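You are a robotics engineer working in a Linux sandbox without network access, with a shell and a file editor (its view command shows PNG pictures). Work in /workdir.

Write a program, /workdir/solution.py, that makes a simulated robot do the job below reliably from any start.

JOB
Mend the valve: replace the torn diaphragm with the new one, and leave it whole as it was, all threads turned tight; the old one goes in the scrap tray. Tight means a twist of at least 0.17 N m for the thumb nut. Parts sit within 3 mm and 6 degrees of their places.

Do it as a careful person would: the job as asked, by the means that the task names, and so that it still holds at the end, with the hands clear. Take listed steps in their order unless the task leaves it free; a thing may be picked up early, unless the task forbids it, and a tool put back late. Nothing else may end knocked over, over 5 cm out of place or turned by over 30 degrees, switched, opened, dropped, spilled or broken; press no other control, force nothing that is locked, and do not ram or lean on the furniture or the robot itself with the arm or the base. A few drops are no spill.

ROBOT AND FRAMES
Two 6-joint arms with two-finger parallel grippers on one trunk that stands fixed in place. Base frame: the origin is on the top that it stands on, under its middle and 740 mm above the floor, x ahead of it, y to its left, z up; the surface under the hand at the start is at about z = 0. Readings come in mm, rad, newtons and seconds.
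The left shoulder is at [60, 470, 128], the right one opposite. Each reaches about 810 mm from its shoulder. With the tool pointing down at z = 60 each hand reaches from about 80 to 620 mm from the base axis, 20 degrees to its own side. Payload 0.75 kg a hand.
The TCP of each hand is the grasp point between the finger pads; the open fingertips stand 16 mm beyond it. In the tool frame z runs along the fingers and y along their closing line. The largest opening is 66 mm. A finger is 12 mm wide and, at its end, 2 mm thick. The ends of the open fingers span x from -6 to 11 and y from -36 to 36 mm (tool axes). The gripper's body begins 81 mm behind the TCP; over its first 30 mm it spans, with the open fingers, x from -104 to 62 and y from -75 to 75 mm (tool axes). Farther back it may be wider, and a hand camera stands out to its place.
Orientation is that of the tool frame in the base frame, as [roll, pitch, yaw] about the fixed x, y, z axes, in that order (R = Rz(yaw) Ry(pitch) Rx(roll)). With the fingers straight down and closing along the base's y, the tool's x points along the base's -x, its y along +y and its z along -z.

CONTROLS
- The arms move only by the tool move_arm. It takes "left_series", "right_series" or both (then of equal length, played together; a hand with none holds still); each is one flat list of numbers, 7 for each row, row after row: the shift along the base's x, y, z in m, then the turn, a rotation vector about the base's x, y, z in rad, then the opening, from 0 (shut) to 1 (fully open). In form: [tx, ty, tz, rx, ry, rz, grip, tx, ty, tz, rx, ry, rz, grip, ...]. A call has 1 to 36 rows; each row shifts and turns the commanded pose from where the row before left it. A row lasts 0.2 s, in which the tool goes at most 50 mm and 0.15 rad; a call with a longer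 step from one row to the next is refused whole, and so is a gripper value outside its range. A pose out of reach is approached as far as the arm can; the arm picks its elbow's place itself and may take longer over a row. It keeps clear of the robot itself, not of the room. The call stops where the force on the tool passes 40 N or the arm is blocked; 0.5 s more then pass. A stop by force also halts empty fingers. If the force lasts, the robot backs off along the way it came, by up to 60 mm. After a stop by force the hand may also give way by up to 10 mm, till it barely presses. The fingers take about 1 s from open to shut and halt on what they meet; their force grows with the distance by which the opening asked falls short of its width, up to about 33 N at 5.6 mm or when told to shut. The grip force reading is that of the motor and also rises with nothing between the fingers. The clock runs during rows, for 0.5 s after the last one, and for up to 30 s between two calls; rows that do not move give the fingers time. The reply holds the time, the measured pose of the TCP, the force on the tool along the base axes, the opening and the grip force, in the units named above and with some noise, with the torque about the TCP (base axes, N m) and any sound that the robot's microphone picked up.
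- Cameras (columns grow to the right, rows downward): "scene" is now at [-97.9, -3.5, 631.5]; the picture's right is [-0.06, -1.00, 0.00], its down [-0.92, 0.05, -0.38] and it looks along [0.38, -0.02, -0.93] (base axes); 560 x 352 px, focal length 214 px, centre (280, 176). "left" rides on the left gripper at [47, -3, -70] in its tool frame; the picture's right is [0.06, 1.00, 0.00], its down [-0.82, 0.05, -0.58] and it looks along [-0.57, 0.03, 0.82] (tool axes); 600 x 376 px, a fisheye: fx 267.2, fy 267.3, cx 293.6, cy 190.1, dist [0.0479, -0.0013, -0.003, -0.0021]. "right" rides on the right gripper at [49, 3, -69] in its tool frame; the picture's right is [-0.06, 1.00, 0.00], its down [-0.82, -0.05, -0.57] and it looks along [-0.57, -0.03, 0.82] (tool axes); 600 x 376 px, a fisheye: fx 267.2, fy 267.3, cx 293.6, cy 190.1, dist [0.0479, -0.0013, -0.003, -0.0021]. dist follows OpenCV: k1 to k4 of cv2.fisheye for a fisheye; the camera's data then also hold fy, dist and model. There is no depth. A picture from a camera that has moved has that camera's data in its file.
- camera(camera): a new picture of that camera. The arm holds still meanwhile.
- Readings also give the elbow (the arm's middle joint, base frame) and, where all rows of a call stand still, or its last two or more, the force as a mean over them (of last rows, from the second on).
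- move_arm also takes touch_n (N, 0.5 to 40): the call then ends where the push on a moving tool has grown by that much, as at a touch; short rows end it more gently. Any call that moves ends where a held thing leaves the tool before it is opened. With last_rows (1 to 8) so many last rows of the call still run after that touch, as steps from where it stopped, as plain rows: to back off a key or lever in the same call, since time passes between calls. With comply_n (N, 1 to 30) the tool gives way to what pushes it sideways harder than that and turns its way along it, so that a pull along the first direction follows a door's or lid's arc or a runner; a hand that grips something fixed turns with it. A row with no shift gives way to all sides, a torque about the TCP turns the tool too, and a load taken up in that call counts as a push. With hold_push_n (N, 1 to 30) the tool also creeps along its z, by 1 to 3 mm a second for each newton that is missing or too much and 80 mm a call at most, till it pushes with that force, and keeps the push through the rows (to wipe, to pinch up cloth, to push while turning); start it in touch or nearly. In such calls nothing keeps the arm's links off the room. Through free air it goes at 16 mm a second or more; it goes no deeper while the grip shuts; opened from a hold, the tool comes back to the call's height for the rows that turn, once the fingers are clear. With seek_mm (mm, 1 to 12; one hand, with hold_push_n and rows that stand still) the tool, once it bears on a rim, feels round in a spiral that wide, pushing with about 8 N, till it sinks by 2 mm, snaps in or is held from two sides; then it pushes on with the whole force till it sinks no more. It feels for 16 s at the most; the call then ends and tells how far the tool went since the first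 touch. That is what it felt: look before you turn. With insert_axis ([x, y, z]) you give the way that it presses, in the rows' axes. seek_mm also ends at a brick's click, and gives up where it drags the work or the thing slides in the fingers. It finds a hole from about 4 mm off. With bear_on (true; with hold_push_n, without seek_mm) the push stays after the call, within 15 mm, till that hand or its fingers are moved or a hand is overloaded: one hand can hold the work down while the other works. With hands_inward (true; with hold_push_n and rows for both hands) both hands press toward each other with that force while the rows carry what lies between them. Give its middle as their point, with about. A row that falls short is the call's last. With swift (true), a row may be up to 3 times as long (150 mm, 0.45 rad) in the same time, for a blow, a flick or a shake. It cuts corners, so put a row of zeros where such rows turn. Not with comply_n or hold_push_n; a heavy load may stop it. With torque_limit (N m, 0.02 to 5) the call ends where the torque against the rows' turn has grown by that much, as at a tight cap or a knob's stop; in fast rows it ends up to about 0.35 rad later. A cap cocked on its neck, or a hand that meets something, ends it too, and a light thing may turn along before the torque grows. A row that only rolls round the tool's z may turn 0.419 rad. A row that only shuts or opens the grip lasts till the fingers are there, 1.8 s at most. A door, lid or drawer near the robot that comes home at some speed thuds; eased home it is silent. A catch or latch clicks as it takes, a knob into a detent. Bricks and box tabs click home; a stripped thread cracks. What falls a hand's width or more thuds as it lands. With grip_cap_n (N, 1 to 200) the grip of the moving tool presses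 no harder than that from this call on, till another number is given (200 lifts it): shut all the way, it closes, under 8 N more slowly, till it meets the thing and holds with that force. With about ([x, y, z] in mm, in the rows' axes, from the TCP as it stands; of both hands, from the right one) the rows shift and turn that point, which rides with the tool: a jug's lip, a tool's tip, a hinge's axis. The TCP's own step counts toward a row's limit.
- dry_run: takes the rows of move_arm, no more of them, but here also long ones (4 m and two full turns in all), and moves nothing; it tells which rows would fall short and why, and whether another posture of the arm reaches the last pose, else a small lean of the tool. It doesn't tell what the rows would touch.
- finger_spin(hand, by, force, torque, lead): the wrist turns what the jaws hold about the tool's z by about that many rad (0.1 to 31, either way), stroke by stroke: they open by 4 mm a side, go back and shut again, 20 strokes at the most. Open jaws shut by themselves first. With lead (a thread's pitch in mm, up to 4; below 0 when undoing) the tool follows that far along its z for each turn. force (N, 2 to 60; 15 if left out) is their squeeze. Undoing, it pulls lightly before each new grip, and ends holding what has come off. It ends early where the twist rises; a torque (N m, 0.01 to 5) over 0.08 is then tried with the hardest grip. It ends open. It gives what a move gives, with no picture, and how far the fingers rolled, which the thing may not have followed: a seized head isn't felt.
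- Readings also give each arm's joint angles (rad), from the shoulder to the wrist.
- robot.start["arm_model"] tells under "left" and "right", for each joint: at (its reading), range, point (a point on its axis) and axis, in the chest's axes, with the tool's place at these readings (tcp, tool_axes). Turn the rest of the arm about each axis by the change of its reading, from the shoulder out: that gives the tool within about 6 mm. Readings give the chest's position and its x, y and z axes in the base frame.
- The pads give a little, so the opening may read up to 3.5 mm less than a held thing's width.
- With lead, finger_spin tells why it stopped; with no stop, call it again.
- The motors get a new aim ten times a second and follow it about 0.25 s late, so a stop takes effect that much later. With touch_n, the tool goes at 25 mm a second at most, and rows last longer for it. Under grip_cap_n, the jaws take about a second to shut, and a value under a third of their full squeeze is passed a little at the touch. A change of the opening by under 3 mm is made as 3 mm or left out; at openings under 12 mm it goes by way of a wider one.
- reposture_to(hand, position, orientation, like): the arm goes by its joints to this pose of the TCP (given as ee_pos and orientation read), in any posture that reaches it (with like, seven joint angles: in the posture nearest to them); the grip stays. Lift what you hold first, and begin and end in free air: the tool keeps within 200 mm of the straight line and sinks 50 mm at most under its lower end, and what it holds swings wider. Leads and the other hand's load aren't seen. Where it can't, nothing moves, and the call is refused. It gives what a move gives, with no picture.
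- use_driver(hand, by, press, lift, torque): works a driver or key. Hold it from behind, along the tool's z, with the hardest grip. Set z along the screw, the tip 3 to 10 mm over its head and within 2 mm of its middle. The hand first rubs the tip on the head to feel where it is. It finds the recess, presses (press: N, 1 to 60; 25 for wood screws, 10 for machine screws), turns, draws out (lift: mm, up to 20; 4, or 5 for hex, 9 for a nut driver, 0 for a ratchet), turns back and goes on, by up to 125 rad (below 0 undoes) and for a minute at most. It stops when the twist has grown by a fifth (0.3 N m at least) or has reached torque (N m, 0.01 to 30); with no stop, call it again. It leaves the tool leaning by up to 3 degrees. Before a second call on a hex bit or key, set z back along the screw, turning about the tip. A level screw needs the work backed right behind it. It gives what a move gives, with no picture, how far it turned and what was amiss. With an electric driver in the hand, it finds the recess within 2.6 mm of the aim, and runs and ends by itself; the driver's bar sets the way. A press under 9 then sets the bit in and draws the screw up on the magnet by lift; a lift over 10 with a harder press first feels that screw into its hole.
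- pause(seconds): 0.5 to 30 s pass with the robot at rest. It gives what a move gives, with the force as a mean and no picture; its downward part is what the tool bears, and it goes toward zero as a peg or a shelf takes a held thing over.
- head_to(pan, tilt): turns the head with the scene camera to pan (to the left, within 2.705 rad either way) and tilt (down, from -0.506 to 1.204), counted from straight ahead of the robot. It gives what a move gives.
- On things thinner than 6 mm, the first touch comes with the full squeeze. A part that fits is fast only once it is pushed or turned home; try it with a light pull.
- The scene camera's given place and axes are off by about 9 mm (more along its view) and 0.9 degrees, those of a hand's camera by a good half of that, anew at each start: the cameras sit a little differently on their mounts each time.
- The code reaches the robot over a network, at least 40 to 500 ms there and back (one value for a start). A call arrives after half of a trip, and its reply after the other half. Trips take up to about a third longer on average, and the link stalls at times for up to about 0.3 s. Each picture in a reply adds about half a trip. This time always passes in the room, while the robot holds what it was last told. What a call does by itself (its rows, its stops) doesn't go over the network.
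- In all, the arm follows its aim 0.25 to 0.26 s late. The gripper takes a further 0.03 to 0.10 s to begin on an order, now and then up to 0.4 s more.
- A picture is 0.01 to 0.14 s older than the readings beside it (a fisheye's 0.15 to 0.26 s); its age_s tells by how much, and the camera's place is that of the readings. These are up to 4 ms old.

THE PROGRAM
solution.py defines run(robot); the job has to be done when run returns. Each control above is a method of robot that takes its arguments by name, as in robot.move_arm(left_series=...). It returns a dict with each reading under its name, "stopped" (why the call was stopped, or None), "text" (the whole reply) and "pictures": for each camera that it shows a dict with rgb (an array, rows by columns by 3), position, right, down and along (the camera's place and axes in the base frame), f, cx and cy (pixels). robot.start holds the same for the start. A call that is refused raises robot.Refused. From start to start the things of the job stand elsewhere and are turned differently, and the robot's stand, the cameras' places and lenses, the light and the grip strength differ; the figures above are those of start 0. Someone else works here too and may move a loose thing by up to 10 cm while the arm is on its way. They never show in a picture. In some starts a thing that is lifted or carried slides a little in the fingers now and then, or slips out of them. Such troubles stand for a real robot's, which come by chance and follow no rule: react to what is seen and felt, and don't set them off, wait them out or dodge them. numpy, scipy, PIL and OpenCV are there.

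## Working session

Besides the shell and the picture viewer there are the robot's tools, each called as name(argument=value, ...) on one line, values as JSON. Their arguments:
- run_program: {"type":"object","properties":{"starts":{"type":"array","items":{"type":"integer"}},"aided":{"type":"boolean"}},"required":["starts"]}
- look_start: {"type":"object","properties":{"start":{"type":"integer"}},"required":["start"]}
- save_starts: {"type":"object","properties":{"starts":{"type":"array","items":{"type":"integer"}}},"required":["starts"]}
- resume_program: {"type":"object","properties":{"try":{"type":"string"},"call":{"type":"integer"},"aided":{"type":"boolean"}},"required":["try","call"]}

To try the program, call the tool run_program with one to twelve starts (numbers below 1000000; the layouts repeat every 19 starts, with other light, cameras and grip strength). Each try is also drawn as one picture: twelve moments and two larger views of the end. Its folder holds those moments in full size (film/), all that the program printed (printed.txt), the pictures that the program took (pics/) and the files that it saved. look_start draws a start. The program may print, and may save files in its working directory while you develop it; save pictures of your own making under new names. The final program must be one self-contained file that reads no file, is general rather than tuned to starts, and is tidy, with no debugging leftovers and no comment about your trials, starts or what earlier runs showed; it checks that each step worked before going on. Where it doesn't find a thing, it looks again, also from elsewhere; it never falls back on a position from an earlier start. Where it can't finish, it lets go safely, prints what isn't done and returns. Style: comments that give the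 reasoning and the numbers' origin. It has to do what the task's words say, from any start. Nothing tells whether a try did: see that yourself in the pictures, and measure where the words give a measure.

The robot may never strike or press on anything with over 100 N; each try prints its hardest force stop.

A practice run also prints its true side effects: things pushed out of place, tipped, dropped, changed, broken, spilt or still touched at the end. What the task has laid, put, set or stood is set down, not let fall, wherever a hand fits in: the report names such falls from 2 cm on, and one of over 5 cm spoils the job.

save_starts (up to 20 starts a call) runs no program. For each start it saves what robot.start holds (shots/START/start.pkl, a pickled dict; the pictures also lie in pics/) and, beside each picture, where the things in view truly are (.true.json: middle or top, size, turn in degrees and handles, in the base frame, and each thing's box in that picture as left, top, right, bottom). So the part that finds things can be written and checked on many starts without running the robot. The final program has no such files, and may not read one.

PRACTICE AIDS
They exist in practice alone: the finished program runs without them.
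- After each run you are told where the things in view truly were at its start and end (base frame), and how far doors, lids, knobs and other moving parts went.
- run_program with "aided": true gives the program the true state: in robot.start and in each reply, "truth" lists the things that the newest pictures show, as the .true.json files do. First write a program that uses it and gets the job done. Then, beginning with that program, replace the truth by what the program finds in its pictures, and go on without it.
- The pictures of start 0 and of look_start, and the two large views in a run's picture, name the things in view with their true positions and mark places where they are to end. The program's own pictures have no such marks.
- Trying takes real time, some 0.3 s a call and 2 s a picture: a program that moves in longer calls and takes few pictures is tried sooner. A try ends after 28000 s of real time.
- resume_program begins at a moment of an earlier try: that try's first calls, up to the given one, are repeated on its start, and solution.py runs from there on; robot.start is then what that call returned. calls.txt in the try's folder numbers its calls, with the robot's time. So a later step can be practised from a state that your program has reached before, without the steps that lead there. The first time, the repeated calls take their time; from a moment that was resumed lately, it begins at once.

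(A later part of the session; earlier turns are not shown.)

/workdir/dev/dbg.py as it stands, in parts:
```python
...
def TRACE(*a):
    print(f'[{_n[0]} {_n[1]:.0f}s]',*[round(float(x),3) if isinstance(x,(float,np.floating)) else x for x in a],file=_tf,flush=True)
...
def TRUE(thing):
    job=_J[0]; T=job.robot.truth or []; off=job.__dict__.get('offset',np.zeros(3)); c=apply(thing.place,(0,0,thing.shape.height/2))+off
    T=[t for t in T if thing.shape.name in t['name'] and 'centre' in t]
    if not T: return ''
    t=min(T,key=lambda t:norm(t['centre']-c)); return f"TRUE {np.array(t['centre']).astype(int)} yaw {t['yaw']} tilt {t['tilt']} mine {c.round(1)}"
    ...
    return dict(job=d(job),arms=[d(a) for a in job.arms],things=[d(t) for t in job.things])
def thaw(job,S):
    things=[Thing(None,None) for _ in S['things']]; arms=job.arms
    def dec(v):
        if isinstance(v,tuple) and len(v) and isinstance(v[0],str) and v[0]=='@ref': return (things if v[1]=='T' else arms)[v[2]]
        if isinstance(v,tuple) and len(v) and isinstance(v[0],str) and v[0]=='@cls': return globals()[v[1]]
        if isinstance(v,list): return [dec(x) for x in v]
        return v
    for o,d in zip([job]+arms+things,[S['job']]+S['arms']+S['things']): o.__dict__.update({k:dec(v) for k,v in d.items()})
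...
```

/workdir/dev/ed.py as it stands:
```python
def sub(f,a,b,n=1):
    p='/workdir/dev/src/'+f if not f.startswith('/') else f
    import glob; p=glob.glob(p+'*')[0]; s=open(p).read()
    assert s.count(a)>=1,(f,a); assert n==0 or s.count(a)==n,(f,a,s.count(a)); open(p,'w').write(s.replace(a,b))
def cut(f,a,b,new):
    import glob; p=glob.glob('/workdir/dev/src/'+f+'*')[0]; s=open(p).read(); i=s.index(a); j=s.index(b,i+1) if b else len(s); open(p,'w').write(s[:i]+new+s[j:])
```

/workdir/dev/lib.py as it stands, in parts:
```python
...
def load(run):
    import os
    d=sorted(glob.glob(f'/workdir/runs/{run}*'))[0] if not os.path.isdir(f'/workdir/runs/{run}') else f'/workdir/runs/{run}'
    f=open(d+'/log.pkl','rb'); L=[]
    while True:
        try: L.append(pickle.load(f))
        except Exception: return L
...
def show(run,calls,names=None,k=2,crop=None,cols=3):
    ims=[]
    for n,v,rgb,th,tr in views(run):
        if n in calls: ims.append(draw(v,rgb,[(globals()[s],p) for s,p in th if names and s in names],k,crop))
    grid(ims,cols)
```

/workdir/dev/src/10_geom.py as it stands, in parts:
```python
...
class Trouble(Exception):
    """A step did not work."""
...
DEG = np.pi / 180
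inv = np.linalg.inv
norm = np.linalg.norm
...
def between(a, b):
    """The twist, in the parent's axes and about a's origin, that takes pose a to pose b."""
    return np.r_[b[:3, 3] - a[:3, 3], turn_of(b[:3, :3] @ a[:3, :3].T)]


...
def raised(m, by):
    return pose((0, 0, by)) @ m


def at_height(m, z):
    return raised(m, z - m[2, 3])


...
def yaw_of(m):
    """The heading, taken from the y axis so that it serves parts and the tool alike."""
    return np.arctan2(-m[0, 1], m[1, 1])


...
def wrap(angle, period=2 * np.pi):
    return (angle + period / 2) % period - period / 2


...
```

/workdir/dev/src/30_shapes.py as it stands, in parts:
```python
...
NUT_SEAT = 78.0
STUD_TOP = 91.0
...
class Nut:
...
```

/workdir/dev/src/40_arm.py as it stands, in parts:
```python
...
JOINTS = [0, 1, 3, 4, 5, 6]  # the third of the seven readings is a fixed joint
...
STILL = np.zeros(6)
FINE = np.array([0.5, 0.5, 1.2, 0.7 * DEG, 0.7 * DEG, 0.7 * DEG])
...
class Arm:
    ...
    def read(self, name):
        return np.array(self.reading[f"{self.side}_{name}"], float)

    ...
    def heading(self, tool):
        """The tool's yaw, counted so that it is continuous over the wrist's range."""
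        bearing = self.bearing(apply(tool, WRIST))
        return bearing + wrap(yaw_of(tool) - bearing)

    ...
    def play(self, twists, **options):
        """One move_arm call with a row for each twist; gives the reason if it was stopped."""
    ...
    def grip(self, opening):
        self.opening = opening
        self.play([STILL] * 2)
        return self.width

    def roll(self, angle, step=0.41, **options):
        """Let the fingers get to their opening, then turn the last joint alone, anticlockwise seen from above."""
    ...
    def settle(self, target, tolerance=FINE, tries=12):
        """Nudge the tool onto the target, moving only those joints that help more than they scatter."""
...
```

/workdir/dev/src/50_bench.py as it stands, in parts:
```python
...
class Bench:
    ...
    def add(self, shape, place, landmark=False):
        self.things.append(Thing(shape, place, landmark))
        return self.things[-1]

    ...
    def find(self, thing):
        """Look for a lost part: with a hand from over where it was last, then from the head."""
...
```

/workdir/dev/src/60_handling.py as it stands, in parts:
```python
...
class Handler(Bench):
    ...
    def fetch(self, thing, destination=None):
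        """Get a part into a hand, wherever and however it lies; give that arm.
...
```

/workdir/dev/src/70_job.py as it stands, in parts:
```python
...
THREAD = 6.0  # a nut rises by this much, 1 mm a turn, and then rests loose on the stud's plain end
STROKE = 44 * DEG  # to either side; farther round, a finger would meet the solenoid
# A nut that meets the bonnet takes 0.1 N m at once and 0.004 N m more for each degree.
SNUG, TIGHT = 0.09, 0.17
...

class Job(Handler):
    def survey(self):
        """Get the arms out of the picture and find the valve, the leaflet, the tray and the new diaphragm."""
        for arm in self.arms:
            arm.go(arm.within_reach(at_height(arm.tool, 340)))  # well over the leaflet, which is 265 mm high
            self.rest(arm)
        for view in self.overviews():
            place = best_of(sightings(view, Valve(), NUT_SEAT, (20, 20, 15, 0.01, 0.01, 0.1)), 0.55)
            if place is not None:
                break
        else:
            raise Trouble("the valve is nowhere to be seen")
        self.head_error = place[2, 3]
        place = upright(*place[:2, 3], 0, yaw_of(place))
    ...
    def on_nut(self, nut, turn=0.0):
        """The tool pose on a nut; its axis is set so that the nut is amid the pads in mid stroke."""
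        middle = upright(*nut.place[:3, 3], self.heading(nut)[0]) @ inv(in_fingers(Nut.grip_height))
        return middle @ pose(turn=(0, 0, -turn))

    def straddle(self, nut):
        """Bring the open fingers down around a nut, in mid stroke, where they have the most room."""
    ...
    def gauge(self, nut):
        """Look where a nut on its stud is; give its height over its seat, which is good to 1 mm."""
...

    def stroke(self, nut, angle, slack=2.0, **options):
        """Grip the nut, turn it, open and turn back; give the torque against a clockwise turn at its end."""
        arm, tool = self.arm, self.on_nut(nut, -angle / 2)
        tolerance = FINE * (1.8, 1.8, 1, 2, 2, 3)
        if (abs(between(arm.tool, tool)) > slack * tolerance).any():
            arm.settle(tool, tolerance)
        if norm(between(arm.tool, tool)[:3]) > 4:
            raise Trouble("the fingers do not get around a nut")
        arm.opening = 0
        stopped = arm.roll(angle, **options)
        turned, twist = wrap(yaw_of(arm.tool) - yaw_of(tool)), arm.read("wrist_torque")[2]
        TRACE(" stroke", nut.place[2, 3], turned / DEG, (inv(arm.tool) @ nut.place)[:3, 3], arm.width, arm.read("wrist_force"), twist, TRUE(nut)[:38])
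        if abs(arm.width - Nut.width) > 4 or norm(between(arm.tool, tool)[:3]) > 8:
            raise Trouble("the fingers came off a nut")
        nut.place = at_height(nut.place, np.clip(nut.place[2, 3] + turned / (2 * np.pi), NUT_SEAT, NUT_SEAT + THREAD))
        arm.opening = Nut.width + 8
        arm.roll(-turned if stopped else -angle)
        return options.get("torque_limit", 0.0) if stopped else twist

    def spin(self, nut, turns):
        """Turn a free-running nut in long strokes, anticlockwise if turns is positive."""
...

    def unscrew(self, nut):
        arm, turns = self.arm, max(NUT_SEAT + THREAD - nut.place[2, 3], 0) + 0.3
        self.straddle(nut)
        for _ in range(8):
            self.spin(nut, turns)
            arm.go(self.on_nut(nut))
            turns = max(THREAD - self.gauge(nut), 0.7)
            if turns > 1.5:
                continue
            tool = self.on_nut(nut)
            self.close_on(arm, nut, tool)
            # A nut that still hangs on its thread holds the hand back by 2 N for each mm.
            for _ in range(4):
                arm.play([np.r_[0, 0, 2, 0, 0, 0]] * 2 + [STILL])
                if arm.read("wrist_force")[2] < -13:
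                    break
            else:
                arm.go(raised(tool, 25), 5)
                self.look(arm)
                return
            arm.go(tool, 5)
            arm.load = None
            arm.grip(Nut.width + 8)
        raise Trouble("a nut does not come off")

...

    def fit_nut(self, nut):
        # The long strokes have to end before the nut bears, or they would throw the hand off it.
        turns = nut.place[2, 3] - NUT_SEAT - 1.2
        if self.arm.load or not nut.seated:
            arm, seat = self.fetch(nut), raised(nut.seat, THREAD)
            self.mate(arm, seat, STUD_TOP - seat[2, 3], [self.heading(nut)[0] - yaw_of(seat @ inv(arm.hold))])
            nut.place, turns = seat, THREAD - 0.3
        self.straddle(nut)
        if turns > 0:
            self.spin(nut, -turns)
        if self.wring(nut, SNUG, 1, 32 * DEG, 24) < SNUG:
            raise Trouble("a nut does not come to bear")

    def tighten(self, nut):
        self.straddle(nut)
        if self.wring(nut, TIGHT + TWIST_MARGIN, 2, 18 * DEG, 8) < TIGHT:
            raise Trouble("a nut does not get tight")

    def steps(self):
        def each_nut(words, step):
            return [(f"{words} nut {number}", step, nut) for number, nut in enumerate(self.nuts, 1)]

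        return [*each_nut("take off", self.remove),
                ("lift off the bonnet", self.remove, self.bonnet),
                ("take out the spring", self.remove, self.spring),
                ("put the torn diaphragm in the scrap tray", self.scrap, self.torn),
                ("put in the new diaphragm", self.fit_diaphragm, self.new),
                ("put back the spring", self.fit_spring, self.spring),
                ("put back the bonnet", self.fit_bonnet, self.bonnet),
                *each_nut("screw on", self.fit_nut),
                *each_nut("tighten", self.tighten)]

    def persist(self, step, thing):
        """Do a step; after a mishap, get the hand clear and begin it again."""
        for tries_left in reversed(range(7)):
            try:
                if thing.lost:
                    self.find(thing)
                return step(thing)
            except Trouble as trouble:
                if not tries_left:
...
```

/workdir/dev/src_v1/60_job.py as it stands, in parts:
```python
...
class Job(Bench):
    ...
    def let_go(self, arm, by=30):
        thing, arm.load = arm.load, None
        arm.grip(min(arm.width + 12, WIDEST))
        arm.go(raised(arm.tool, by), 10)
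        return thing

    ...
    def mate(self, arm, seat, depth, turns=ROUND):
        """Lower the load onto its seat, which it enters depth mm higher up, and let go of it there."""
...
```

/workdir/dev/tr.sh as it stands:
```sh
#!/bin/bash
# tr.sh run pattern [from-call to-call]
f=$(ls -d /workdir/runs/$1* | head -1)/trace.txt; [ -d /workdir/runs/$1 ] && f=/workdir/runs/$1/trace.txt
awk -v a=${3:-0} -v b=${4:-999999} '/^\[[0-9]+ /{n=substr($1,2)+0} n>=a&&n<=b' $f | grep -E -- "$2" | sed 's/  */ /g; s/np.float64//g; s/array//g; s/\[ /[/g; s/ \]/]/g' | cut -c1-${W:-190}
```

```bash
cd /workdir/dev
python3 - <<'EOF'
from ed import *
cut('70','    def stroke(','    def unscrew(','''    def clasp(self, nut, turn):
        """Get the open fingers to the beginning of a stroke; they shut with the next move."""
        arm, tool, tolerance = self.arm, self.on_nut(nut, turn), FINE * (1.8, 1.8, 1, 2, 2, 2)
        if (abs(between(arm.tool, tool)) > 2 * tolerance).any():
            arm.settle(tool, tolerance)
        if norm(between(arm.tool, tool)[:3]) > 4:
            raise Trouble("the fingers do not get around a nut")
        arm.opening = 0

    def twist(self, nut):
        """The torque about the gripped nut's axis against a clockwise turn, with the wrist's friction in it."""
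        arm = self.arm
        if abs(arm.width - Nut.width) > 4 or norm(between(arm.tool, self.on_nut(nut))[:3]) > 8:
            raise Trouble("the fingers came off a nut")
        return (arm.read("wrist_torque") + np.cross((arm.tool - nut.place)[:3, 3] / 1000, arm.read("wrist_force")))[2]

    def stroke(self, nut, way, step=0.41, **options):
        """Grip the nut, turn it anticlockwise (way 1) or clockwise (-1), open and turn back; tell if it jammed."""
        arm, reach = self.arm, way * self.heading(nut)[1]
        self.clasp(nut, -reach)
        start = yaw_of(arm.tool)
        stopped = arm.roll(2 * reach, step, **options)
        turned, twist = wrap(yaw_of(arm.tool) - start), self.twist(nut)
        TRACE(" stroke", nut.place[2, 3], turned / DEG, (inv(arm.tool) @ nut.place)[:3, 3], arm.width, arm.read("wrist_force"), twist, TRUE(nut)[:38])
        if way < 0 and not stopped:
            self.idle_twists.append(twist)
        nut.place = at_height(nut.place, np.clip(nut.place[2, 3] + turned / (2 * np.pi), NUT_SEAT, NUT_SEAT + THREAD))
        arm.opening = Nut.width + 8
        arm.roll(-turned if stopped else -2 * reach)
        return stopped

    def strokes(self, nut, turns):
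        """Count off the strokes for so many turns, with a look at the nut before every ninth."""
        for done in range(int(np.pi * turns / self.heading(nut)[1]) + 1):
            if done % 9 == 0:
                self.arm.play([STILL])
                self.gauge(nut)
            yield done

''')
sub('70','''            self.spin(nut, turns)
''','''            for _ in self.strokes(nut, turns):
                self.stroke(nut, 1)
''')
cut('70','    def fit_nut(','    def steps(','''    def fit_nut(self, nut):
        """Set a nut on its stud and run it down till it bears."""
        arm, seat, jams = self.arm, raised(nut.seat, THREAD), 0
        if arm.load or not nut.seated:
            self.fetch(nut)
            self.mate(arm, seat, STUD_TOP - seat[2, 3], [self.heading(nut)[0] - yaw_of(seat @ inv(arm.hold))])
        self.straddle(nut)
        for _ in self.strokes(nut, THREAD + 4):
            # A stop takes effect 0.25 s late, so the last turn is a slow one.
            step, limit = (0.08, 0.12) if nut.place[2, 3] < NUT_SEAT + 1.3 else (0.41, 0.25)
            if self.stroke(nut, -1, step, torque_limit=limit):
                jams += 1
                if self.gauge(nut) < 1.5 or jams > 3:
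                    break
        self.leave(nut)

    def tighten(self, nut):
        """Turn a nut on in small steps till it has twice taken the twist.

        The pads slide on the knurl at about 0.2 N m, but bite at least once in every 45 degrees.
        """
        arm, reach, twists = self.arm, self.heading(nut)[1], [0.0, 0.0]
        steps = int(2 * reach / NUDGE)
        self.straddle(nut)
        for done in range(6 * steps):
            if done % steps == 0:
                arm.grip(Nut.width + 8)
                self.gauge(nut)
                self.clasp(nut, reach)
            arm.roll(-NUDGE)
            twists = sorted(twists + [self.twist(nut) - np.median(self.idle_twists)])[-2:]
            TRACE("  nudge", self.twist(nut), (inv(arm.tool) @ nut.place)[0, 3], arm.width, arm.read("wrist_force"), TRUE(nut)[:38])
            if twists[0] > TIGHT + TWIST_MARGIN:
                break
        TRACE("WRUNG", np.array(twists), done, np.median(self.idle_twists))
        self.leave(nut)
        if twists[0] < TIGHT:
            raise Trouble("a nut does not get tight")

    def leave(self, nut):
        """Let go of a nut and see that it is down; one that is not has to come off again."""
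        self.let_go(self.arm)
        if self.gauge(nut) > 2:
            self.unscrew(nut)
            raise Trouble("a nut did not run down its thread")
        nut.place, nut.landmark = nut.seat, True

''')
cut('70','# A nut that meets the bonnet','class Job','''TIGHT = 0.17
TWIST_MARGIN = 0.05  # a reading of the twist is good to 0.02 N m
NUDGE = 3 * DEG  # once a nut bears, each degree takes about 0.015 N m more


''')
sub('70','''class Job(Handler):
''','''class Job(Handler):
    def __init__(self, robot):
        super().__init__(robot)
        self.idle_twists = []  # as read while a nut runs free: the wrist's own friction

''')
EOF
for r in 0 1 2 3 4 5; do echo == $r; W=160 ./tr.sh 022_start$r 'scrap tray' | grep -v STEP | head -5; done
```

```text
== 0
[10 13s] spot scrap tray [223.06 -144.24 0.08]
[565 782s] spot scrap tray [223. -144.23 0.08]
[582 808s] measure scrap tray [-1.21 -0.8 5.76 -0.17 -0.15 0.02] 1.0 [221.79 -145.03 5.76] TRUE [227 -143 11] yaw -54.0 tilt 0 mine [227.6 -142.4 11.]
[582 808s] TROUBLE the scrap tray is not where it was
[597 833s] spot scrap tray [223.14 -144.32 0.09]
== 1
[10 18s] spot scrap tray [154.43 -254.17 -0.01]
[658 976s] spot scrap tray [154.38 -254.15 0.06]
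[684 1020s] measure scrap tray [-5.19 1.31 5.15 -0.22 0.12 0.29] 1.0 [149.19 -252.84 5.15] TRUE [151 -244 11] yaw 60.0 tilt 0 mine [153.2 -247.9 11.]
[684 1020s] TROUBLE the scrap tray is not where it was
[686 1023s] spot scrap tray [152.94 -253.61 0.43]
== 2
[10 15s] spot scrap tray [172.45 -177.49 0.1]
[631 934s] spot scrap tray [172.49 -177.53 0.03]
[649 966s] measure scrap tray [0.61 1.46 2.9 0.39 0.1 0.43] 1.0 [173.1 -176.06 2.9] TRUE [180 -180 11] yaw -90.0 tilt 0 mine [180.6 -180.1 11.]
== 3
[10 13s] spot scrap tray [124.86 169.41 0.08]
[674 986s] spot scrap tray [124.88 169.35 0.08]
[701 1036s] measure scrap tray [2.14 0.79 5.64 0.31 -0.16 0.06] 1.0 [127.02 170.13 5.64] TRUE [120 180 11] yaw 90.0 tilt 0 mine [119. 178.7 11.]
[701 1036s] TROUBLE the scrap tray is not where it was
[703 1038s] spot scrap tray [108.94 169.52 -0.58]
== 4
[10 16s] spot scrap tray [172.86 -189.38 0.09]
[646 1012s] spot scrap tray [172.91 -189.32 0.09]
[667 1058s] measure scrap tray [0.16 1.93 -0.08 0. 0.01 0.34] 0.686 [173.07 -187.39 -0.08] TRUE [180 -180 11] yaw -90.0 tilt 0 mine [183.8 -184.4 11.]
== 5
[10 18s] spot scrap tray [145.83 -236.87 0.1]
[631 956s] spot scrap tray [145.85 -236.87 0.1]
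[651 994s] measure scrap tray [-3.31 0.04 0.22 0. 0.03 -0.01] 0.522 [142.54 -236.83 0.22] TRUE [130 -230 11] yaw -90.0 tilt 0 mine [128.2 -230.6 11.]
```

```bash
cd /workdir/dev && W=210 ./tr.sh 022_start0 'TROUBLE|examine|is \[|reply|hold|closed|carrier|travel' 560 680 | head -40
```

```text
[565 782s] carrier left 24.0 1304.123
[565 782s] travel left [259.58 90.75 116.99] -60.286 heights [117, 117, 117]
[575 796s] closed torn diaphragm 10.3 [-0.8 2.5 -0.9] [0.02 0.32 0.35 0.26 -0.02 -0.45]
[577 799s] hold torn diaphragm [0.34 -0.29 1.58 -0.11 -0.47 -0.32] 0.638 [-1.85 -0.22 29.07] TRUE [259 101 105] yaw -90.0 tilt 1 mine [259.3 100.4 105.]
[577 799s] travel left [216.73 -136.12 66.26] 125.179 heights [139, 139, 66]
[582 808s] hold torn diaphragm [-0.07 0.1 -0.39 0.05 0.24 0.15] 0.277 [-1.92 -0.12 28.68] TRUE [229 -141 54] yaw 95.0 tilt 1 mine [228.5 -141.9 53.5]
[582 808s] TROUBLE the scrap tray is not where it was
[584 811s] travel left [223.79 -46.19 150.] -130.129 heights [92, 92, 150, 150, 150]
[588 818s] hold torn diaphragm [-1.73 0.17 3.36 0.06 0.21 0.03] 0.511 [-3.58 -0.05 32.43] TRUE [231 -42 135] yaw -166.0 tilt 25 mine [232.4 -39.4 138.9]
[588 818s] travel left [198.38 -53.91 150.] -75.129 heights [157, 157, 150]
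[590 820s] hold torn diaphragm [-0.72 0.21 1.46 -0.15 0.03 0.06] 0.622 [-4.3 0.15 33.88] TRUE [200 -50 135] yaw -111.0 tilt 24 mine [199.9 -49.3 135.4]
[590 820s] travel left [172.3 -60.46 150.] -20.129 heights [157, 157, 150]
[592 823s] hold torn diaphragm [-0.09 0.04 -0.23 0.01 -0.21 0.04] 0.522 [-4.4 0.19 33.66] TRUE [175 -56 135] yaw -56.0 tilt 24 mine [174.7 -56. 133.5]
[592 823s] travel left [279.9 470. 330.] -0.0 heights [157, 157, 330, 330, 330]
[597 833s] travel left [217.38 -136.4 71.5] 125.455 heights [332, 332, 142, 142, 72]
[603 848s] hold torn diaphragm [0.26 -0.33 0.98 -0.17 -0.14 -0.08] 0.222 [-4.14 -0.14 34.63] TRUE [228 -143 48] yaw 92.0 tilt 4 mine [226.6 -142.5 51.6]
[603 848s] TROUBLE the scrap tray is not where it was
[605 850s] travel left [223.79 -45.96 150.] -130.119 heights [96, 96, 150, 150, 150]
[610 858s] hold torn diaphragm [0.06 0.74 2.39 -1.76 0.83 -0.43] 0.326 [-4.33 0.94 36.05] TRUE [226 -45 124] yaw -166.0 tilt 20 mine [226.4 -44.7 127.2]
[610 858s] travel left [198.4 -53.68 150.] -75.119 heights [150, 150, 150]
[612 861s] hold torn diaphragm [0.72 -0.46 1.17 -0.36 0.59 -0.07] 0.479 [-3.67 -0.26 34.83] TRUE [204 -52 123] yaw -110.0 tilt 20 mine [203.4 -51.3 126.2]
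[612 861s] travel left [172.33 -60.23 150.] -20.119 heights [150, 150, 150]
[614 863s] hold torn diaphragm [0.48 0.09 -0.72 -0.15 0.15 0.09] 0.49 [-3.19 -0.17 34.11] TRUE [176 -59 121] yaw -56.0 tilt 21 mine [174.6 -58.9 122.6]
[614 863s] travel left [279.9 470. 330.] -0.0 heights [147, 147, 330, 330, 330]
[615 865s] reply move_arm {'stopped': 'stopped in row 2 (left hand): the held thing left the tool; the commanded pose is now the measured one'}
[615 865s] TROUBLE the torn diaphragm slipped out of the fingers
[617 868s] travel left [279.9 470. 330.] -0.0 heights [330, 330, 330]
[620 876s] travel right [120.56 -76.65 200.] 19.615 heights [331, 331, 200]
[624 883s] travel right [163.98 -72.68 94.8] 18.489 heights [201, 201, 95]
[628 888s] travel right [174.63 -82.96 94.8] 73.489 heights [95, 95, 95]
[630 890s] travel right [189.15 -80.14 94.8] 128.489 heights [95, 95, 95]
[632 892s] examine torn diaphragm [179.18 -67.59 0.] [(([170.86, -70.6 , 21.83]), 140, (0.49))]
[632 892s] travel right [279.9 -470. 330.] -0.0 heights [330, 330, 330]
[635 904s] travel left [236.12 24.55 120.59] -124.986 heights [331, 331, 121]
[639 913s] travel left [221.45 26.48 110.59] -69.986 heights [121, 121, 111]
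[641 915s] travel left [211.45 15.56 120.59] -14.986 heights [121, 121, 121]
[643 918s] examine torn diaphragm [226.93 11.42 15.79] [(([214.41, 13.08, 32.16]), 109, (0.3))]
[643 918s] travel left [279.9 470. 330.] -0.0 heights [330, 330, 330]
[645 928s] travel right [158.45 -111.84 200.] 74.615 heights [326, 326, 200]
[649 934s] travel right [209.01 -100.99 200.] 129.615 heights [200, 200, 200]
```

```bash
cd /workdir/dev && W=210 ./tr.sh 022_start0 'TROUBLE|examine|is \[' 645 720; W=170 ./tr.sh 022_start1 'hold torn' | awk 'NR%3==1'; sed -n 60,90p lib.py; cat >> lib.py <<'EOF'
def offline(run,step):
    """a Job in the state at the beginning of a step, with no robot"""
    L=load(run); S=[e for e in L if e[1]=='state' and e[2]==step][0][3]
    class R: start=L[0][3]
    src=open('/workdir/dev/dbg.py').read(); exec(src[src.index('def thaw'):src.index('RESUME=')],globals())
    job=Job(R); thaw(job,S); return job
EOF
python3 - <<'EOF'
from lib import *
show('022_start0',[628,630,632],[],1,None,3)
EOF
```

```text
[659 948s] examine torn diaphragm [248.34 -22.87 62.] [(([227.15, -7.77, 97.68]), 32, (0.13))]
[673 975s] examine torn diaphragm [220.99 92.63 11.] [(([183.51, 100.53, 112.28]), 108, (0.41))]
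[684 990s] examine torn diaphragm [144.23 123.23 14.65] []
[690 999s] examine torn diaphragm [83.8 164.12 15.5] []
[699 1010s] examine torn diaphragm [201.14 53.9 60.7] [(([199.48, 81.97, 35.46]), 82, (0.62))]
[699 1010s] is [0.99 -0.01 0.14] TRUE [180 -62 13] yaw -178.0 tilt 139 mine [216. 83.7 37.2]
[700 1010s] TROUBLE neither hand can get at the torn diaphragm
[703 1017s] TROUBLE neither hand can get at the torn diaphragm
[706 1021s] TROUBLE neither hand can get at the torn diaphragm
[677 1010s] hold torn diaphragm [0.16 -0.51 0.88 0.87 0.37 -0.58] 0.346 [3.9 -0.48 30.47] TRUE [210 51 110] yaw -89.0 tilt 0 mine [209.6 50.6 110.2]
[692 1029s] hold torn diaphragm [0.31 0.06 0.39 0.03 -0.13 0.01] 0.135 [4.05 0.09 29.98] TRUE [153 -246 53] yaw -106.0 tilt 1 mine [151.9 -246. 53.6]
[704 1042s] hold torn diaphragm [0.24 0.06 0.42 0.02 -0.15 0.01] 0.154 [3.98 0.09 30.01] TRUE [152 -246 53] yaw -106.0 tilt 1 mine [150.8 -246.6 53.2]
            d=last[3]['pictures'][last[2]['camera']]; v=View(d); v.pose=e[2]; v.mount=e[3]; v.width=e[4]
            v.fingers=v.hiding=[(inv(e[3]),s) for s in finger_solids(round(e[4]))]
            out.append((e[0],v,d['rgb'],e[5],last[3].get('truth')))
    return out
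def show(run,calls,names=None,k=2,crop=None,cols=3):
    ims=[]
    for n,v,rgb,th,tr in views(run):
        if n in calls: ims.append(draw(v,rgb,[(globals()[s],p) for s,p in th if names and s in names],k,crop))
    grid(ims,cols)
```

View /workdir/m.png

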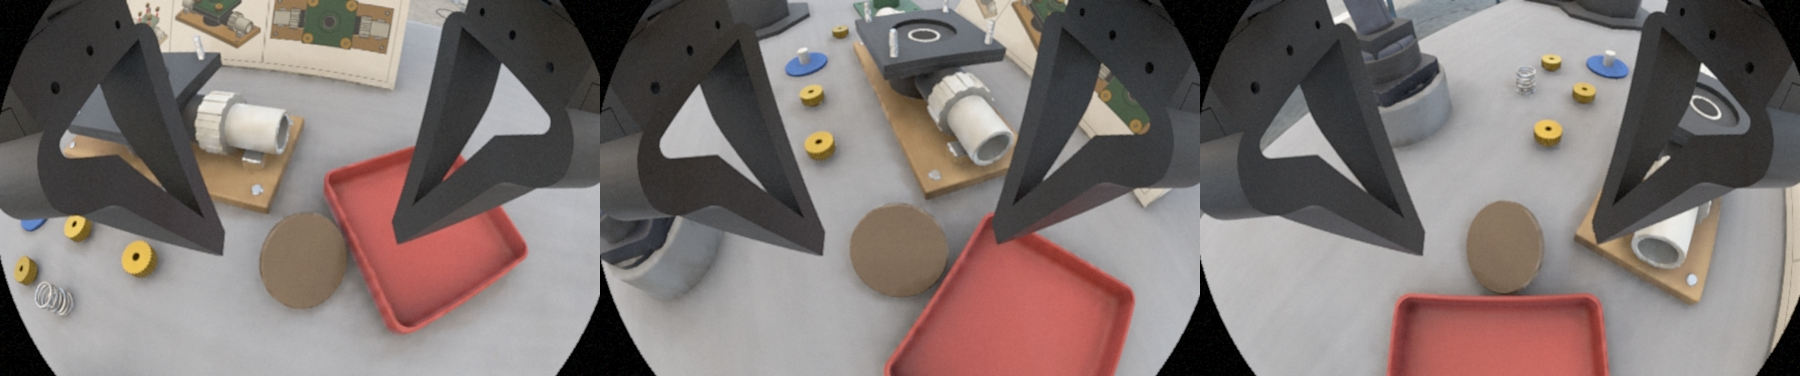

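```bash
cd /workdir/dev && W=200 ./tr.sh 022_start2 'TROUBLE|examine|is \[|measure spring|hold spring' | head -12;  W=200 ./tr.sh 022_start4 'TROUBLE|examine|is \[|measure spring|hold spring' | head -14; for r in 0 1 3 5; do W=200 ./tr.sh 022_start$r 'measure spring'; done
```

```text
[614 913s] hold spring [-2.16 0.12 2.77 -0.79 -1.34 -0.] 0.897 [1.22 0.05 31.25] TRUE [209 153 112] yaw -82.0 tilt 1 mine [208.4 152.6 111.7]
[622 926s] hold spring [1.22 0.05 -0.89 -0.26 0.45 -0.01] 0.935 [2.44 0.1 30.36] TRUE [189 337 34] yaw 82.0 tilt 1 mine [189.4 338.1 32.9]
[630 934s] measure spring [-0.17 -1.38 0.43 -0.79 0.44 -0.04] 0.808 [175.58 341.33 0.43] TRUE [184 340 13] yaw 84.0 tilt 0 mine [183.9 340.2 13.]
[698 1037s] measure spring [0. 0. 0. 0. 0. 0.] 0.0 [175.58 341.33 0.43] TRUE [276 316 13] yaw 83.0 tilt 0 mine [183.7 338.8 13.4]
[698 1037s] TROUBLE the spring is not where it was
[713 1064s] examine spring [214.71 232.91 62.] [(([204.18, 235.27, 69.5]), 136, (0.54))]
[713 1064s] is [0.68 0.16 0.72] TRUE [276 316 13] yaw 83.0 tilt 0 mine [203.5 230.6 60.2]
[713 1064s] TROUBLE neither hand can get at the spring
[715 1071s] TROUBLE neither hand can get at the spring
[717 1074s] TROUBLE neither hand can get at the spring
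[719 1077s] TROUBLE neither hand can get at the spring
[721 1080s] TROUBLE neither hand can get at the spring
[628 988s] hold spring [-1.89 0.12 3.06 -1.21 -0.76 -0.01] 0.758 [1.29 0.09 29.55] TRUE [209 150 115] yaw -90.0 tilt 0 mine [208.6 149.9 115.9]
[635 1000s] hold spring [1.19 0.2 -0.53 -0.07 0.24 -0.] 0.906 [2.48 0.29 29.02] TRUE [193 343 35] yaw 75.0 tilt 1 mine [191.4 344.8 33.2]
[645 1012s] measure spring [1.15 -1.33 -0.26 -0.72 0.06 0.04] 0.75 [176.08 342.89 -0.26] TRUE [188 348 13] yaw 80.0 tilt 0 mine [185.8 349.1 13.]
[723 1141s] measure spring [-0.54 -0.49 1.31 -0.67 0.83 -0.08] 0.827 [175.55 342.4 1.05] TRUE [188 348 13] yaw 80.0 tilt 0 mine [187. 347.8 12.7]
[728 1148s] hold spring [-0.91 0.19 0.87 -1.44 0.04 -0.] 0.97 [2.51 0.26 27.09] TRUE [187 348 48] yaw 80.0 tilt 0 mine [186.4 347.4 49.]
[733 1158s] hold spring [-1.41 -0.42 1.65 0.47 -0.97 0.02] 0.788 [1.1 -0.16 28.74] TRUE [217 138 122] yaw -69.0 tilt 1 mine [216.4 137.7 121.7]
[750 1178s] measure spring [1.15 -2.13 -3.76 0.02 -0.34 -0.] 1.0 [199.77 144.63 66.24] TRUE [210 151 83] yaw -80.0 tilt 0 mine [209.5 151.7 83.]
[750 1178s] TROUBLE the spring did not stay in its place
[763 1196s] examine spring [195.25 126.03 70.05] [(([198.74, 146.14, 95.16]), 177, (0.93))]
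[763 1196s] is [0. 0. 1.] TRUE [210 151 83] yaw -80.0 tilt 0 mine [210.7 150.6 82.2]
[771 1211s] hold spring [-1.5 -0.11 2.34 0.01 -1.37 0.] 0.8 [1.91 -0.07 30.06] TRUE [210 153 114] yaw -82.0 tilt 0 mine [210.1 152.1 113.3]
[774 1214s] hold spring [-0.45 0.22 0.9 0.04 -0.57 0.] 0.759 [1.47 0.15 30.96] TRUE [216 141 126] yaw -82.0 tilt 0 mine [216.8 138.5 123.]
[795 1238s] measure spring [0.72 -1.06 -4.31 0.11 -0.33 0.] 1.0 [199.33 145.7 65.69] TRUE [210 152 83] yaw -82.0 tilt 0 mine [209.5 151.7 83.]
[795 1238s] TROUBLE the spring did not stay in its place
[564 782s] measure spring [-1.17 -0.88 0.19 -0.93 0.41 0.02] 0.827 [78.99 102.17 0.19] TRUE [84 104 13] yaw -21.0 tilt 0 mine [84.8 104.9 13.]
[657 976s] measure spring [-1.16 1.49 0.71 0.43 0.64 -0.08] 0.846 [99.54 63.63 0.71] TRUE [100 70 13] yaw -37.0 tilt 0 mine [99.5 68.4 13.]
[673 986s] measure spring [-0.11 -0.05 -1.6 -0.71 0.68 -0.1] 0.904 [197.84 -22.82 -1.6] TRUE [193 -14 13] yaw 113.0 tilt 0 mine [192.1 -13.4 13.]
[755 1112s] measure spring [1.19 -0.41 0.38 -0.73 -0.85 0.05] 0.788 [199.03 -23.23 -1.22] TRUE [193 -14 13] yaw 113.0 tilt 0 mine [192. -13.4 11.4]
[784 1149s] measure spring [-1.29 0.33 -3.21 0.17 -0.06 0.] 0.914 [95.29 -160.04 66.79] TRUE [89 -152 83] yaw 86.0 tilt 0 mine [90.8 -151. 83.]
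[630 956s] measure spring [-0.87 -0.37 -1.57 0.07 -0.29 -0.01] 0.827 [40.94 285.11 -1.57] TRUE [23 291 13] yaw -38.0 tilt 0 mine [24.1 291.8 13.]
[699 1066s] measure spring [-0.07 0.23 0.09 0.54 0.42 -0.05] 0.769 [40.87 285.34 -1.47] TRUE [23 291 13] yaw -38.0 tilt 0 mine [23.3 291.4 11.4]
[733 1109s] measure spring [0.62 -1.43 -3.33 0.09 -0.3 -0.] 0.914 [178.18 93.42 66.67] TRUE [160 101 83] yaw -82.0 tilt 0 mine [159.9 101.1 83.]
```

```bash
cd /workdir/dev && W=200 ./tr.sh 022_start2 'measure|STEP' 0 660 | cut -c1-200; python3 - <<'EOF'
from lib import *
L=load('022_start2'); last={}
for e in L:
    if e[1] in('move_arm','camera','head_to') and e[3].get('truth'):
        s=sorted((t['name'][-6:],tuple(int(x) for x in t['centre'][:2])) for t in e[3]['truth'] if 'centre' in t and t['centre'][2]<40 and ('nut' in t['name'] or 'bonnet' in t['name']))
        for n,c in s:
            if all(norm(np.subtract(c,o))>5 for o in last.setdefault(n,[])): last[n].append(c); print(e[0],n,c)
EOF
```

```text
[40 63s] === STEP 1 take off nut 1 cpu 7.042
[155 235s] measure thumb nut [-0.66 0.16 -0.12 0.03 0.37 0.] 0.9 [79.28 224.63 -0.12] TRUE [86 221 8] yaw 127.0 tilt 0 mine [88.1 221.9 7.5]
[155 235s] === STEP 2 take off nut 2 cpu 9.181
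[262 397s] measure thumb nut [-0.57 1.4 -1.49 0.04 0.17 0.] 0.86 [79.7 84.62 -1.49] TRUE [87 82 8] yaw 22.0 tilt 0 mine [88.4 80.7 7.5]
[262 397s] === STEP 3 take off nut 3 cpu 10.695
[446 676s] measure thumb nut [-0.64 -0.54 -0.1 0.1 0.08 -0.] 1.0 [99.46 306.06 -0.1] TRUE [108 304 8] yaw -147.0 tilt 0 mine [108.2 304.1 7.5]
[446 676s] === STEP 4 take off nut 4 cpu 13.423
[578 866s] measure thumb nut [-0.26 0.16 -1.05 0.32 -0.05 -0.] 1.0 [22.26 266.33 -1.05] TRUE [29 263 8] yaw -38.0 tilt 0 mine [30.7 263.6 7.5]
[578 866s] === STEP 5 lift off the bonnet cpu 14.823
[606 902s] measure bonnet [-1.69 -2.08 -2.55 0.05 -0.12 -2.24] 0.968 [-98.95 222.28 -2.55] TRUE [-92 219 36] yaw -92.0 tilt 0 mine [-89.1 221.8 36.]
[606 902s] === STEP 6 take out the spring cpu 15.779
[630 934s] measure spring [-0.17 -1.38 0.43 -0.79 0.44 -0.04] 0.808 [175.58 341.33 0.43] TRUE [184 340 13] yaw 84.0 tilt 0 mine [183.9 340.2 13.]
[630 934s] === STEP 7 put the torn diaphragm in the scrap tray cpu 16.822
[649 966s] measure scrap tray [0.61 1.46 2.9 0.39 0.1 0.43] 1.0 [173.1 -176.06 2.9] TRUE [180 -180 11] yaw -90.0 tilt 0 mine [180.6 -180.1 11.]
145 mb nut (87, 217)
250 mb nut (87, 78)
436 mb nut (107, 297)
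441 mb nut (108, 302)
567 mb nut (27, 256)
573 mb nut (29, 262)
592 mb nut (-139, 242)
593 mb nut (-146, 241)
595 mb nut (-153, 245)
601 bonnet (-93, 219)
```

```bash
cd /workdir/dev && W=200 ./tr.sh 022_start2 'travel|hold|closed|settle|aim' 579 596; python3 - <<'EOF'
from lib import *
L=load('022_start2')
for e in L:
    if 586<=e[0]<=596 and e[1] in('move_arm','camera'):
        r=e[3]; print(e[0],e[1],len(e[2].get('left_series',[]))//7,r['left_ee_pos'],np.array(r['left_joint angles'])[JOINTS],[(t['name'][-6:],t['centre'],t['tilt']) for t in r.get('truth',[]) if 'centre' in t and ('bonnet' in t['name'] or 'nut' in t['name'] and t['centre'][0]<40)])
EOF
```

```text
[581 871s] aim left [-1.19 -0.48 0.07 0.07 -0.32 -0.11] 0.951 122
[582 872s] settle 1 [0.51 0.16 -0.4 -0.25 0.33 -0.05]
[584 875s] settle 1 [-0.5 0.53 1.33 -0.07 -0.1 0.03]
[585 877s] closed bonnet 28.8 [0.5 -0.2 3.4] [-0.2 0.24 1.73 -0.15 -0.2 0.08]
[587 879s] hold bonnet [-1.48 0.37 -0.35 -0.41 -1.46 0.27] 1.0 [2.41 0.41 61.83] TRUE [209 152 137] yaw -90.0 tilt 0 mine [207.4 152.7 136.2]
[588 879s] travel left [-98.3 216.24 82.33] -59.893 heights [172, 172, 97, 97, 82]
[594 889s] hold bonnet [0. 0. 0. 0. 0. 0.] 0.0 [2.41 0.41 61.83] TRUE [-90 209 64] yaw -93.0 tilt 25 mine [-91.5 213.9 59.4]
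[595 890s] settle 1 [-0.17 1.38 -1.83 0.28 -0.15 -0.28]
586 move_arm 10 [213.1, 151.1, 160.2] [ 1.13  0.04  1.76 -0.02  1.39  0.05] [('bonnet', [209.0, 152.0, 137.0], 0), ('mb nut', [29.0, 263.0, 8.0], 0)]Traceback (most recent call last):
  File "<stdin>", line 5, in <module>
KeyError: 'left_ee_pos'
```

```bash
cd /workdir/dev && python3 - <<'EOF'
from lib import *
L=load('022_start2')
for e in L:
    if 586<=e[0]<=604 and e[1] in('move_arm',):
        r=e[3]; print(e[0],len(e[2].get('left_series',[]))//7,r['left_ee_pos'],np.array(r['left_joint angles'])[JOINTS],r['left_wrist_force'],[(t['name'][-3:],[int(x) for x in t['centre']],t['tilt']) for t in r.get('truth',[]) if 'centre' in t and ('bonnet' in t['name'] or 'nut' in t['name'] and t['centre'][0]<40)])
show('022_start2',[587,594,606],['Bonnet'],1,None,3)
EOF
```

```text
586 10 [213.1, 151.1, 160.2] [ 1.13  0.04  1.76 -0.02  1.39  0.05] [0.4, -0.8, -3.4] [('net', [209, 152, 137], 0), ('nut', [29, 263, 8], 0)]
589 2 [213.5, 150.6, 170.0] [ 1.13  0.03  1.73 -0.02  1.42  0.05] [-1.0, 0.1, -2.9] [('net', [209, 152, 146], 0), ('nut', [29, 263, 8], 0)]
590 6 [118.7, 242.7, 178.6] [ 1.33 -0.39  2.13 -0.02  1.42  0.25] [-0.2, -2.9, -1.6] [('net', [114, 244, 155], 2), ('nut', [29, 263, 8], 0)]
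591 7 [114.3, 256.6, 94.9] [ 1.33 -0.3   2.35 -0.02  1.16  0.28] [-4.8, 9.0, 5.2] [('net', [111, 254, 73], 24), ('nut', [29, 263, 8], 0)]
592 8 [-79.5, 213.2, 92.7] [ 2.08 -0.08  2.14 -0.02  1.13  0.97] [2.1, 1.6, -2.6] [('net', [-84, 211, 73], 26), ('nut', [-139, 242, 8], 0)]
593 3 [-84.5, 211.4, 83.2] [ 2.08 -0.06  2.15 -0.    1.09  0.98] [1.1, -0.6, 1.0] [('net', [-90, 209, 64], 25), ('nut', [-146, 241, 8], 0)]
595 3 [-84.9, 213.3, 70.1] [ 2.08 -0.04  2.17  0.    1.04  0.99] [0.3, -1.4, 2.7] [('net', [-92, 213, 50], 12), ('nut', [-153, 245, 8], 0)]
596 2 [-85.0, 214.2, 67.2] [ 2.08 -0.03  2.17  0.01  1.04  0.99] [1.1, 0.3, 2.9] [('net', [-92, 215, 47], 9), ('nut', [-154, 245, 8], 0)]
597 2 [-85.1, 213.8, 66.5] [ 2.08 -0.02  2.17  0.01  1.04  0.99] [1.1, -0.6, 3.0] [('net', [-92, 215, 47], 8), ('nut', [-155, 245, 8], 0)]
598 2 [-85.2, 214.7, 63.7] [ 2.08 -0.02  2.17  0.01  1.04  0.99] [0.8, -1.5, 3.0] [('net', [-93, 216, 44], 6), ('nut', [-156, 246, 8], 0)]
599 2 [-84.8, 215.3, 60.9] [ 2.08 -0.01  2.17  0.01  1.04  0.98] [0.4, -1.0, 1.3] [('net', [-93, 217, 41], 4), ('nut', [-156, 246, 8], 0)]
600 2 [-85.0, 215.7, 60.3] [ 2.08 -0.01  2.17  0.01  1.04  0.99] [1.0, -1.6, 2.7] [('net', [-93, 218, 40], 3), ('nut', [-157, 246, 8], 0)]
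601 2 [-84.6, 216.6, 57.5] [2.08 0.   2.17 0.01 1.04 0.99] [2.5, 1.9, 4.9] [('net', [-93, 219, 37], 2), ('nut', [-157, 246, 8], 0)]
602 2 [-83.7, 216.5, 56.5] [2.08 0.01 2.17 0.01 1.04 0.99] [3.3, 1.8, 9.8] [('net', [-92, 219, 36], 0), ('nut', [-157, 246, 8], 0)]
603 2 [-83.3, 216.6, 55.9] [2.08 0.01 2.17 0.01 1.04 0.99] [4.0, 3.0, 12.1] [('net', [-92, 219, 36], 0), ('nut', [-157, 246, 8], 0)]
604 2 [-85.2, 217.9, 52.8] [2.09 0.02 2.17 0.01 1.04 0.99] [0.5, 0.1, 0.7] [('net', [-92, 219, 36], 0), ('nut', [-157, 246, 8], 0)]
```

View /workdir/m.png

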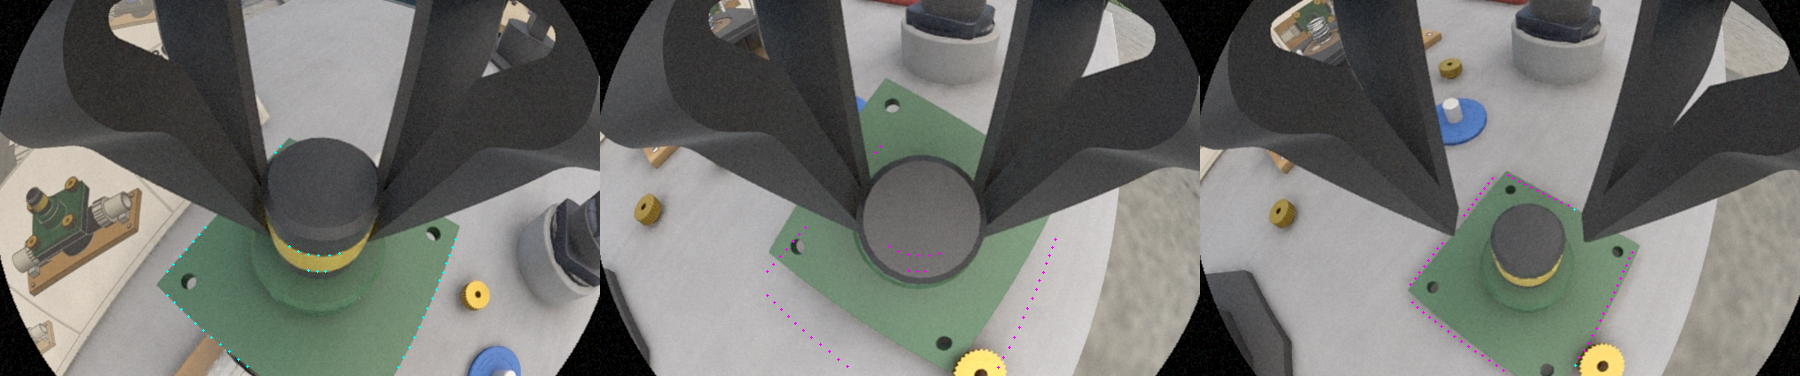

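```bash
cd /workdir/dev && cat > st.py <<'EOF'
# st.py RUNPREFIX : odd things in traces
import sys,glob,re,numpy as np
V=lambda s:np.array(s.replace(',',' ').split(),float)
for d in sorted(sum((glob.glob(f'/workdir/runs/{p}*') for p in sys.argv[1:]),[])):
    T=open(d+'/trace.txt').read().splitlines(); out=[]; sh={}
    for l in T:
        m=re.match(r'\[(\d+) \d+s\] (hold|measure) ([a-z ]+) \[([^\]]*)\] ([\d.]+) \[([^\]]*)\](?: TRUE \[([^\]]*)\].*tilt (\d+) mine \[([^\]]*)\])?',l)
        if m:
            dv=V(m[4]); sh.setdefault(m[2][0]+':'+m[3][:4],[]).append(float(m[5]))
            if m[2]=='hold':
                err=V(m[7])-V(m[9]) if m[7] else np.zeros(3)
                if np.linalg.norm(dv[:3])>4 or abs(dv[3:]).max()>4 or float(m[5])<.45 and np.linalg.norm(err)>4: out.append(f'  {m[1]} hold {m[3]} {dv.round(0)} sh {m[5]} err {err.round(0)} tilt {m[8]}')
        if 'TROUBLE' in l: out.append('  '+l[:70])
    mouths=[l for l in T if 'MOUTH' in l]; seeks=sum('sank and' in l or 'felt' in l and 'reply' in l for l in T)
    print(d[14:],T[-1][:14],'mouths',len(mouths),'seeks',seeks,{k:round(min(v),2) for k,v in sh.items()})
    seen=set()
    for o in out:
        k=o[o.find('TROUBLE'):] if 'TROUBLE' in o else o
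        if k not in seen: print(o)
        seen.add(k)
EOF
python3 st.py 022 | cut -c1-250
```

```text
022_start0 [709 1025s] tr mouths 0 seeks 0 {'h:thum': 0.59, 'm:thum': 0.87, 'h:bonn': 0.98, 'm:bonn': 1.0, 'h:spri': 0.65, 'm:spri': 0.83, 'h:torn': 0.22, 'm:scra': 1.0}
  529 hold bonnet [ 0. -0.  6.  0.  0.  2.] sh 0.981 err [-0.  0. -6.] tilt 0
  [582 808s] TROUBLE the scrap tray is not where it was
  [615 865s] TROUBLE the torn diaphragm slipped out of the fingers
  [700 1010s] TROUBLE neither hand can get at the torn diaphragm
022_start1 [730 1082s] tr mouths 0 seeks 0 {'h:thum': 0.6, 'm:thum': 0.91, 'h:bonn': 0.02, 'm:bonn': 1.0, 'h:spri': 0.5, 'm:spri': 0.85, 'h:torn': 0.12, 'm:scra': 1.0, 'm:torn': 0.56}
  618 hold bonnet [-0.  0. -0. -0. -0.  0.] sh 0.017 err [ 2. -5.  3.] tilt 24
  [684 1020s] TROUBLE the scrap tray is not where it was
022_start2 [723 1084s] tr mouths 1 seeks 0 {'h:thum': 0.38, 'm:thum': 0.86, 'h:bonn': 0.0, 'm:bonn': 0.97, 'h:spri': 0.9, 'm:spri': 0.0, 'h:torn': 0.23, 'm:scra': 1.0, 'm:new ': 1.0, 'h:new ': 0.94}
  594 hold bonnet [0. 0. 0. 0. 0. 0.] sh 0.0 err [ 2. -5.  5.] tilt 25
  642 hold torn diaphragm [-0. -0.  5.  0.  1. -0.] sh 0.653 err [-1.  1. -0.] tilt 1
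  649 hold torn diaphragm [-0.  0.  1.  0. -0. -0.] sh 0.229 err [-2. -0.  6.] tilt 1
  [698 1037s] TROUBLE the spring is not where it was
  [713 1064s] TROUBLE neither hand can get at the spring
022_start3 [1938 2799s] t mouths 7 seeks 0 {'h:thum': 0.5, 'm:thum': 0.64, 'h:bonn': 1.0, 'm:bonn': 1.0, 'h:spri': 0.67, 'm:spri': 0.79, 'h:torn': 0.22, 'm:scra': 0.67, 'm:new ': 1.0, 'h:new ': 0.91}
  [701 1036s] TROUBLE the scrap tray is not where it was
  [973 1423s] TROUBLE a nut is not down on the bonnet
  [1179 1728s] TROUBLE the thumb nut slipped out of the fingers
  [1513 2232s] TROUBLE a nut does not get tight
022_start4 [1022 1545s] t mouths 8 seeks 0 {'h:thum': 0.56, 'm:thum': 0.88, 'h:bonn': 1.0, 'm:bonn': 1.0, 'h:spri': 0.47, 'm:spri': 0.75, 'h:torn': 0.29, 'm:scra': 0.69, 'm:new ': 1.0, 'h:new ': 0.92}
  667 hold torn diaphragm [-0. -0.  1. -0.  0.  0.] sh 0.286 err [-1.  0.  4.] tilt 1
  [750 1178s] TROUBLE the spring did not stay in its place
022_start5 [1661 2502s] t mouths 7 seeks 0 {'h:thum': 0.49, 'm:thum': 0.27, 'h:bonn': 0.02, 'm:bonn': 1.0, 'h:spri': 0.37, 'm:spri': 0.77, 'h:torn': 0.17, 'm:scra': 0.52, 'm:new ': 1.0, 'h:new ': 0.86}
  586 hold bonnet [ 0. -0.  0.  0. -0. -0.] sh 0.018 err [  3. -12.   5.] tilt 50
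  [1002 1549s] TROUBLE the thumb nut is not where it was
  [1378 2124s] TROUBLE a nut does not get tight
```

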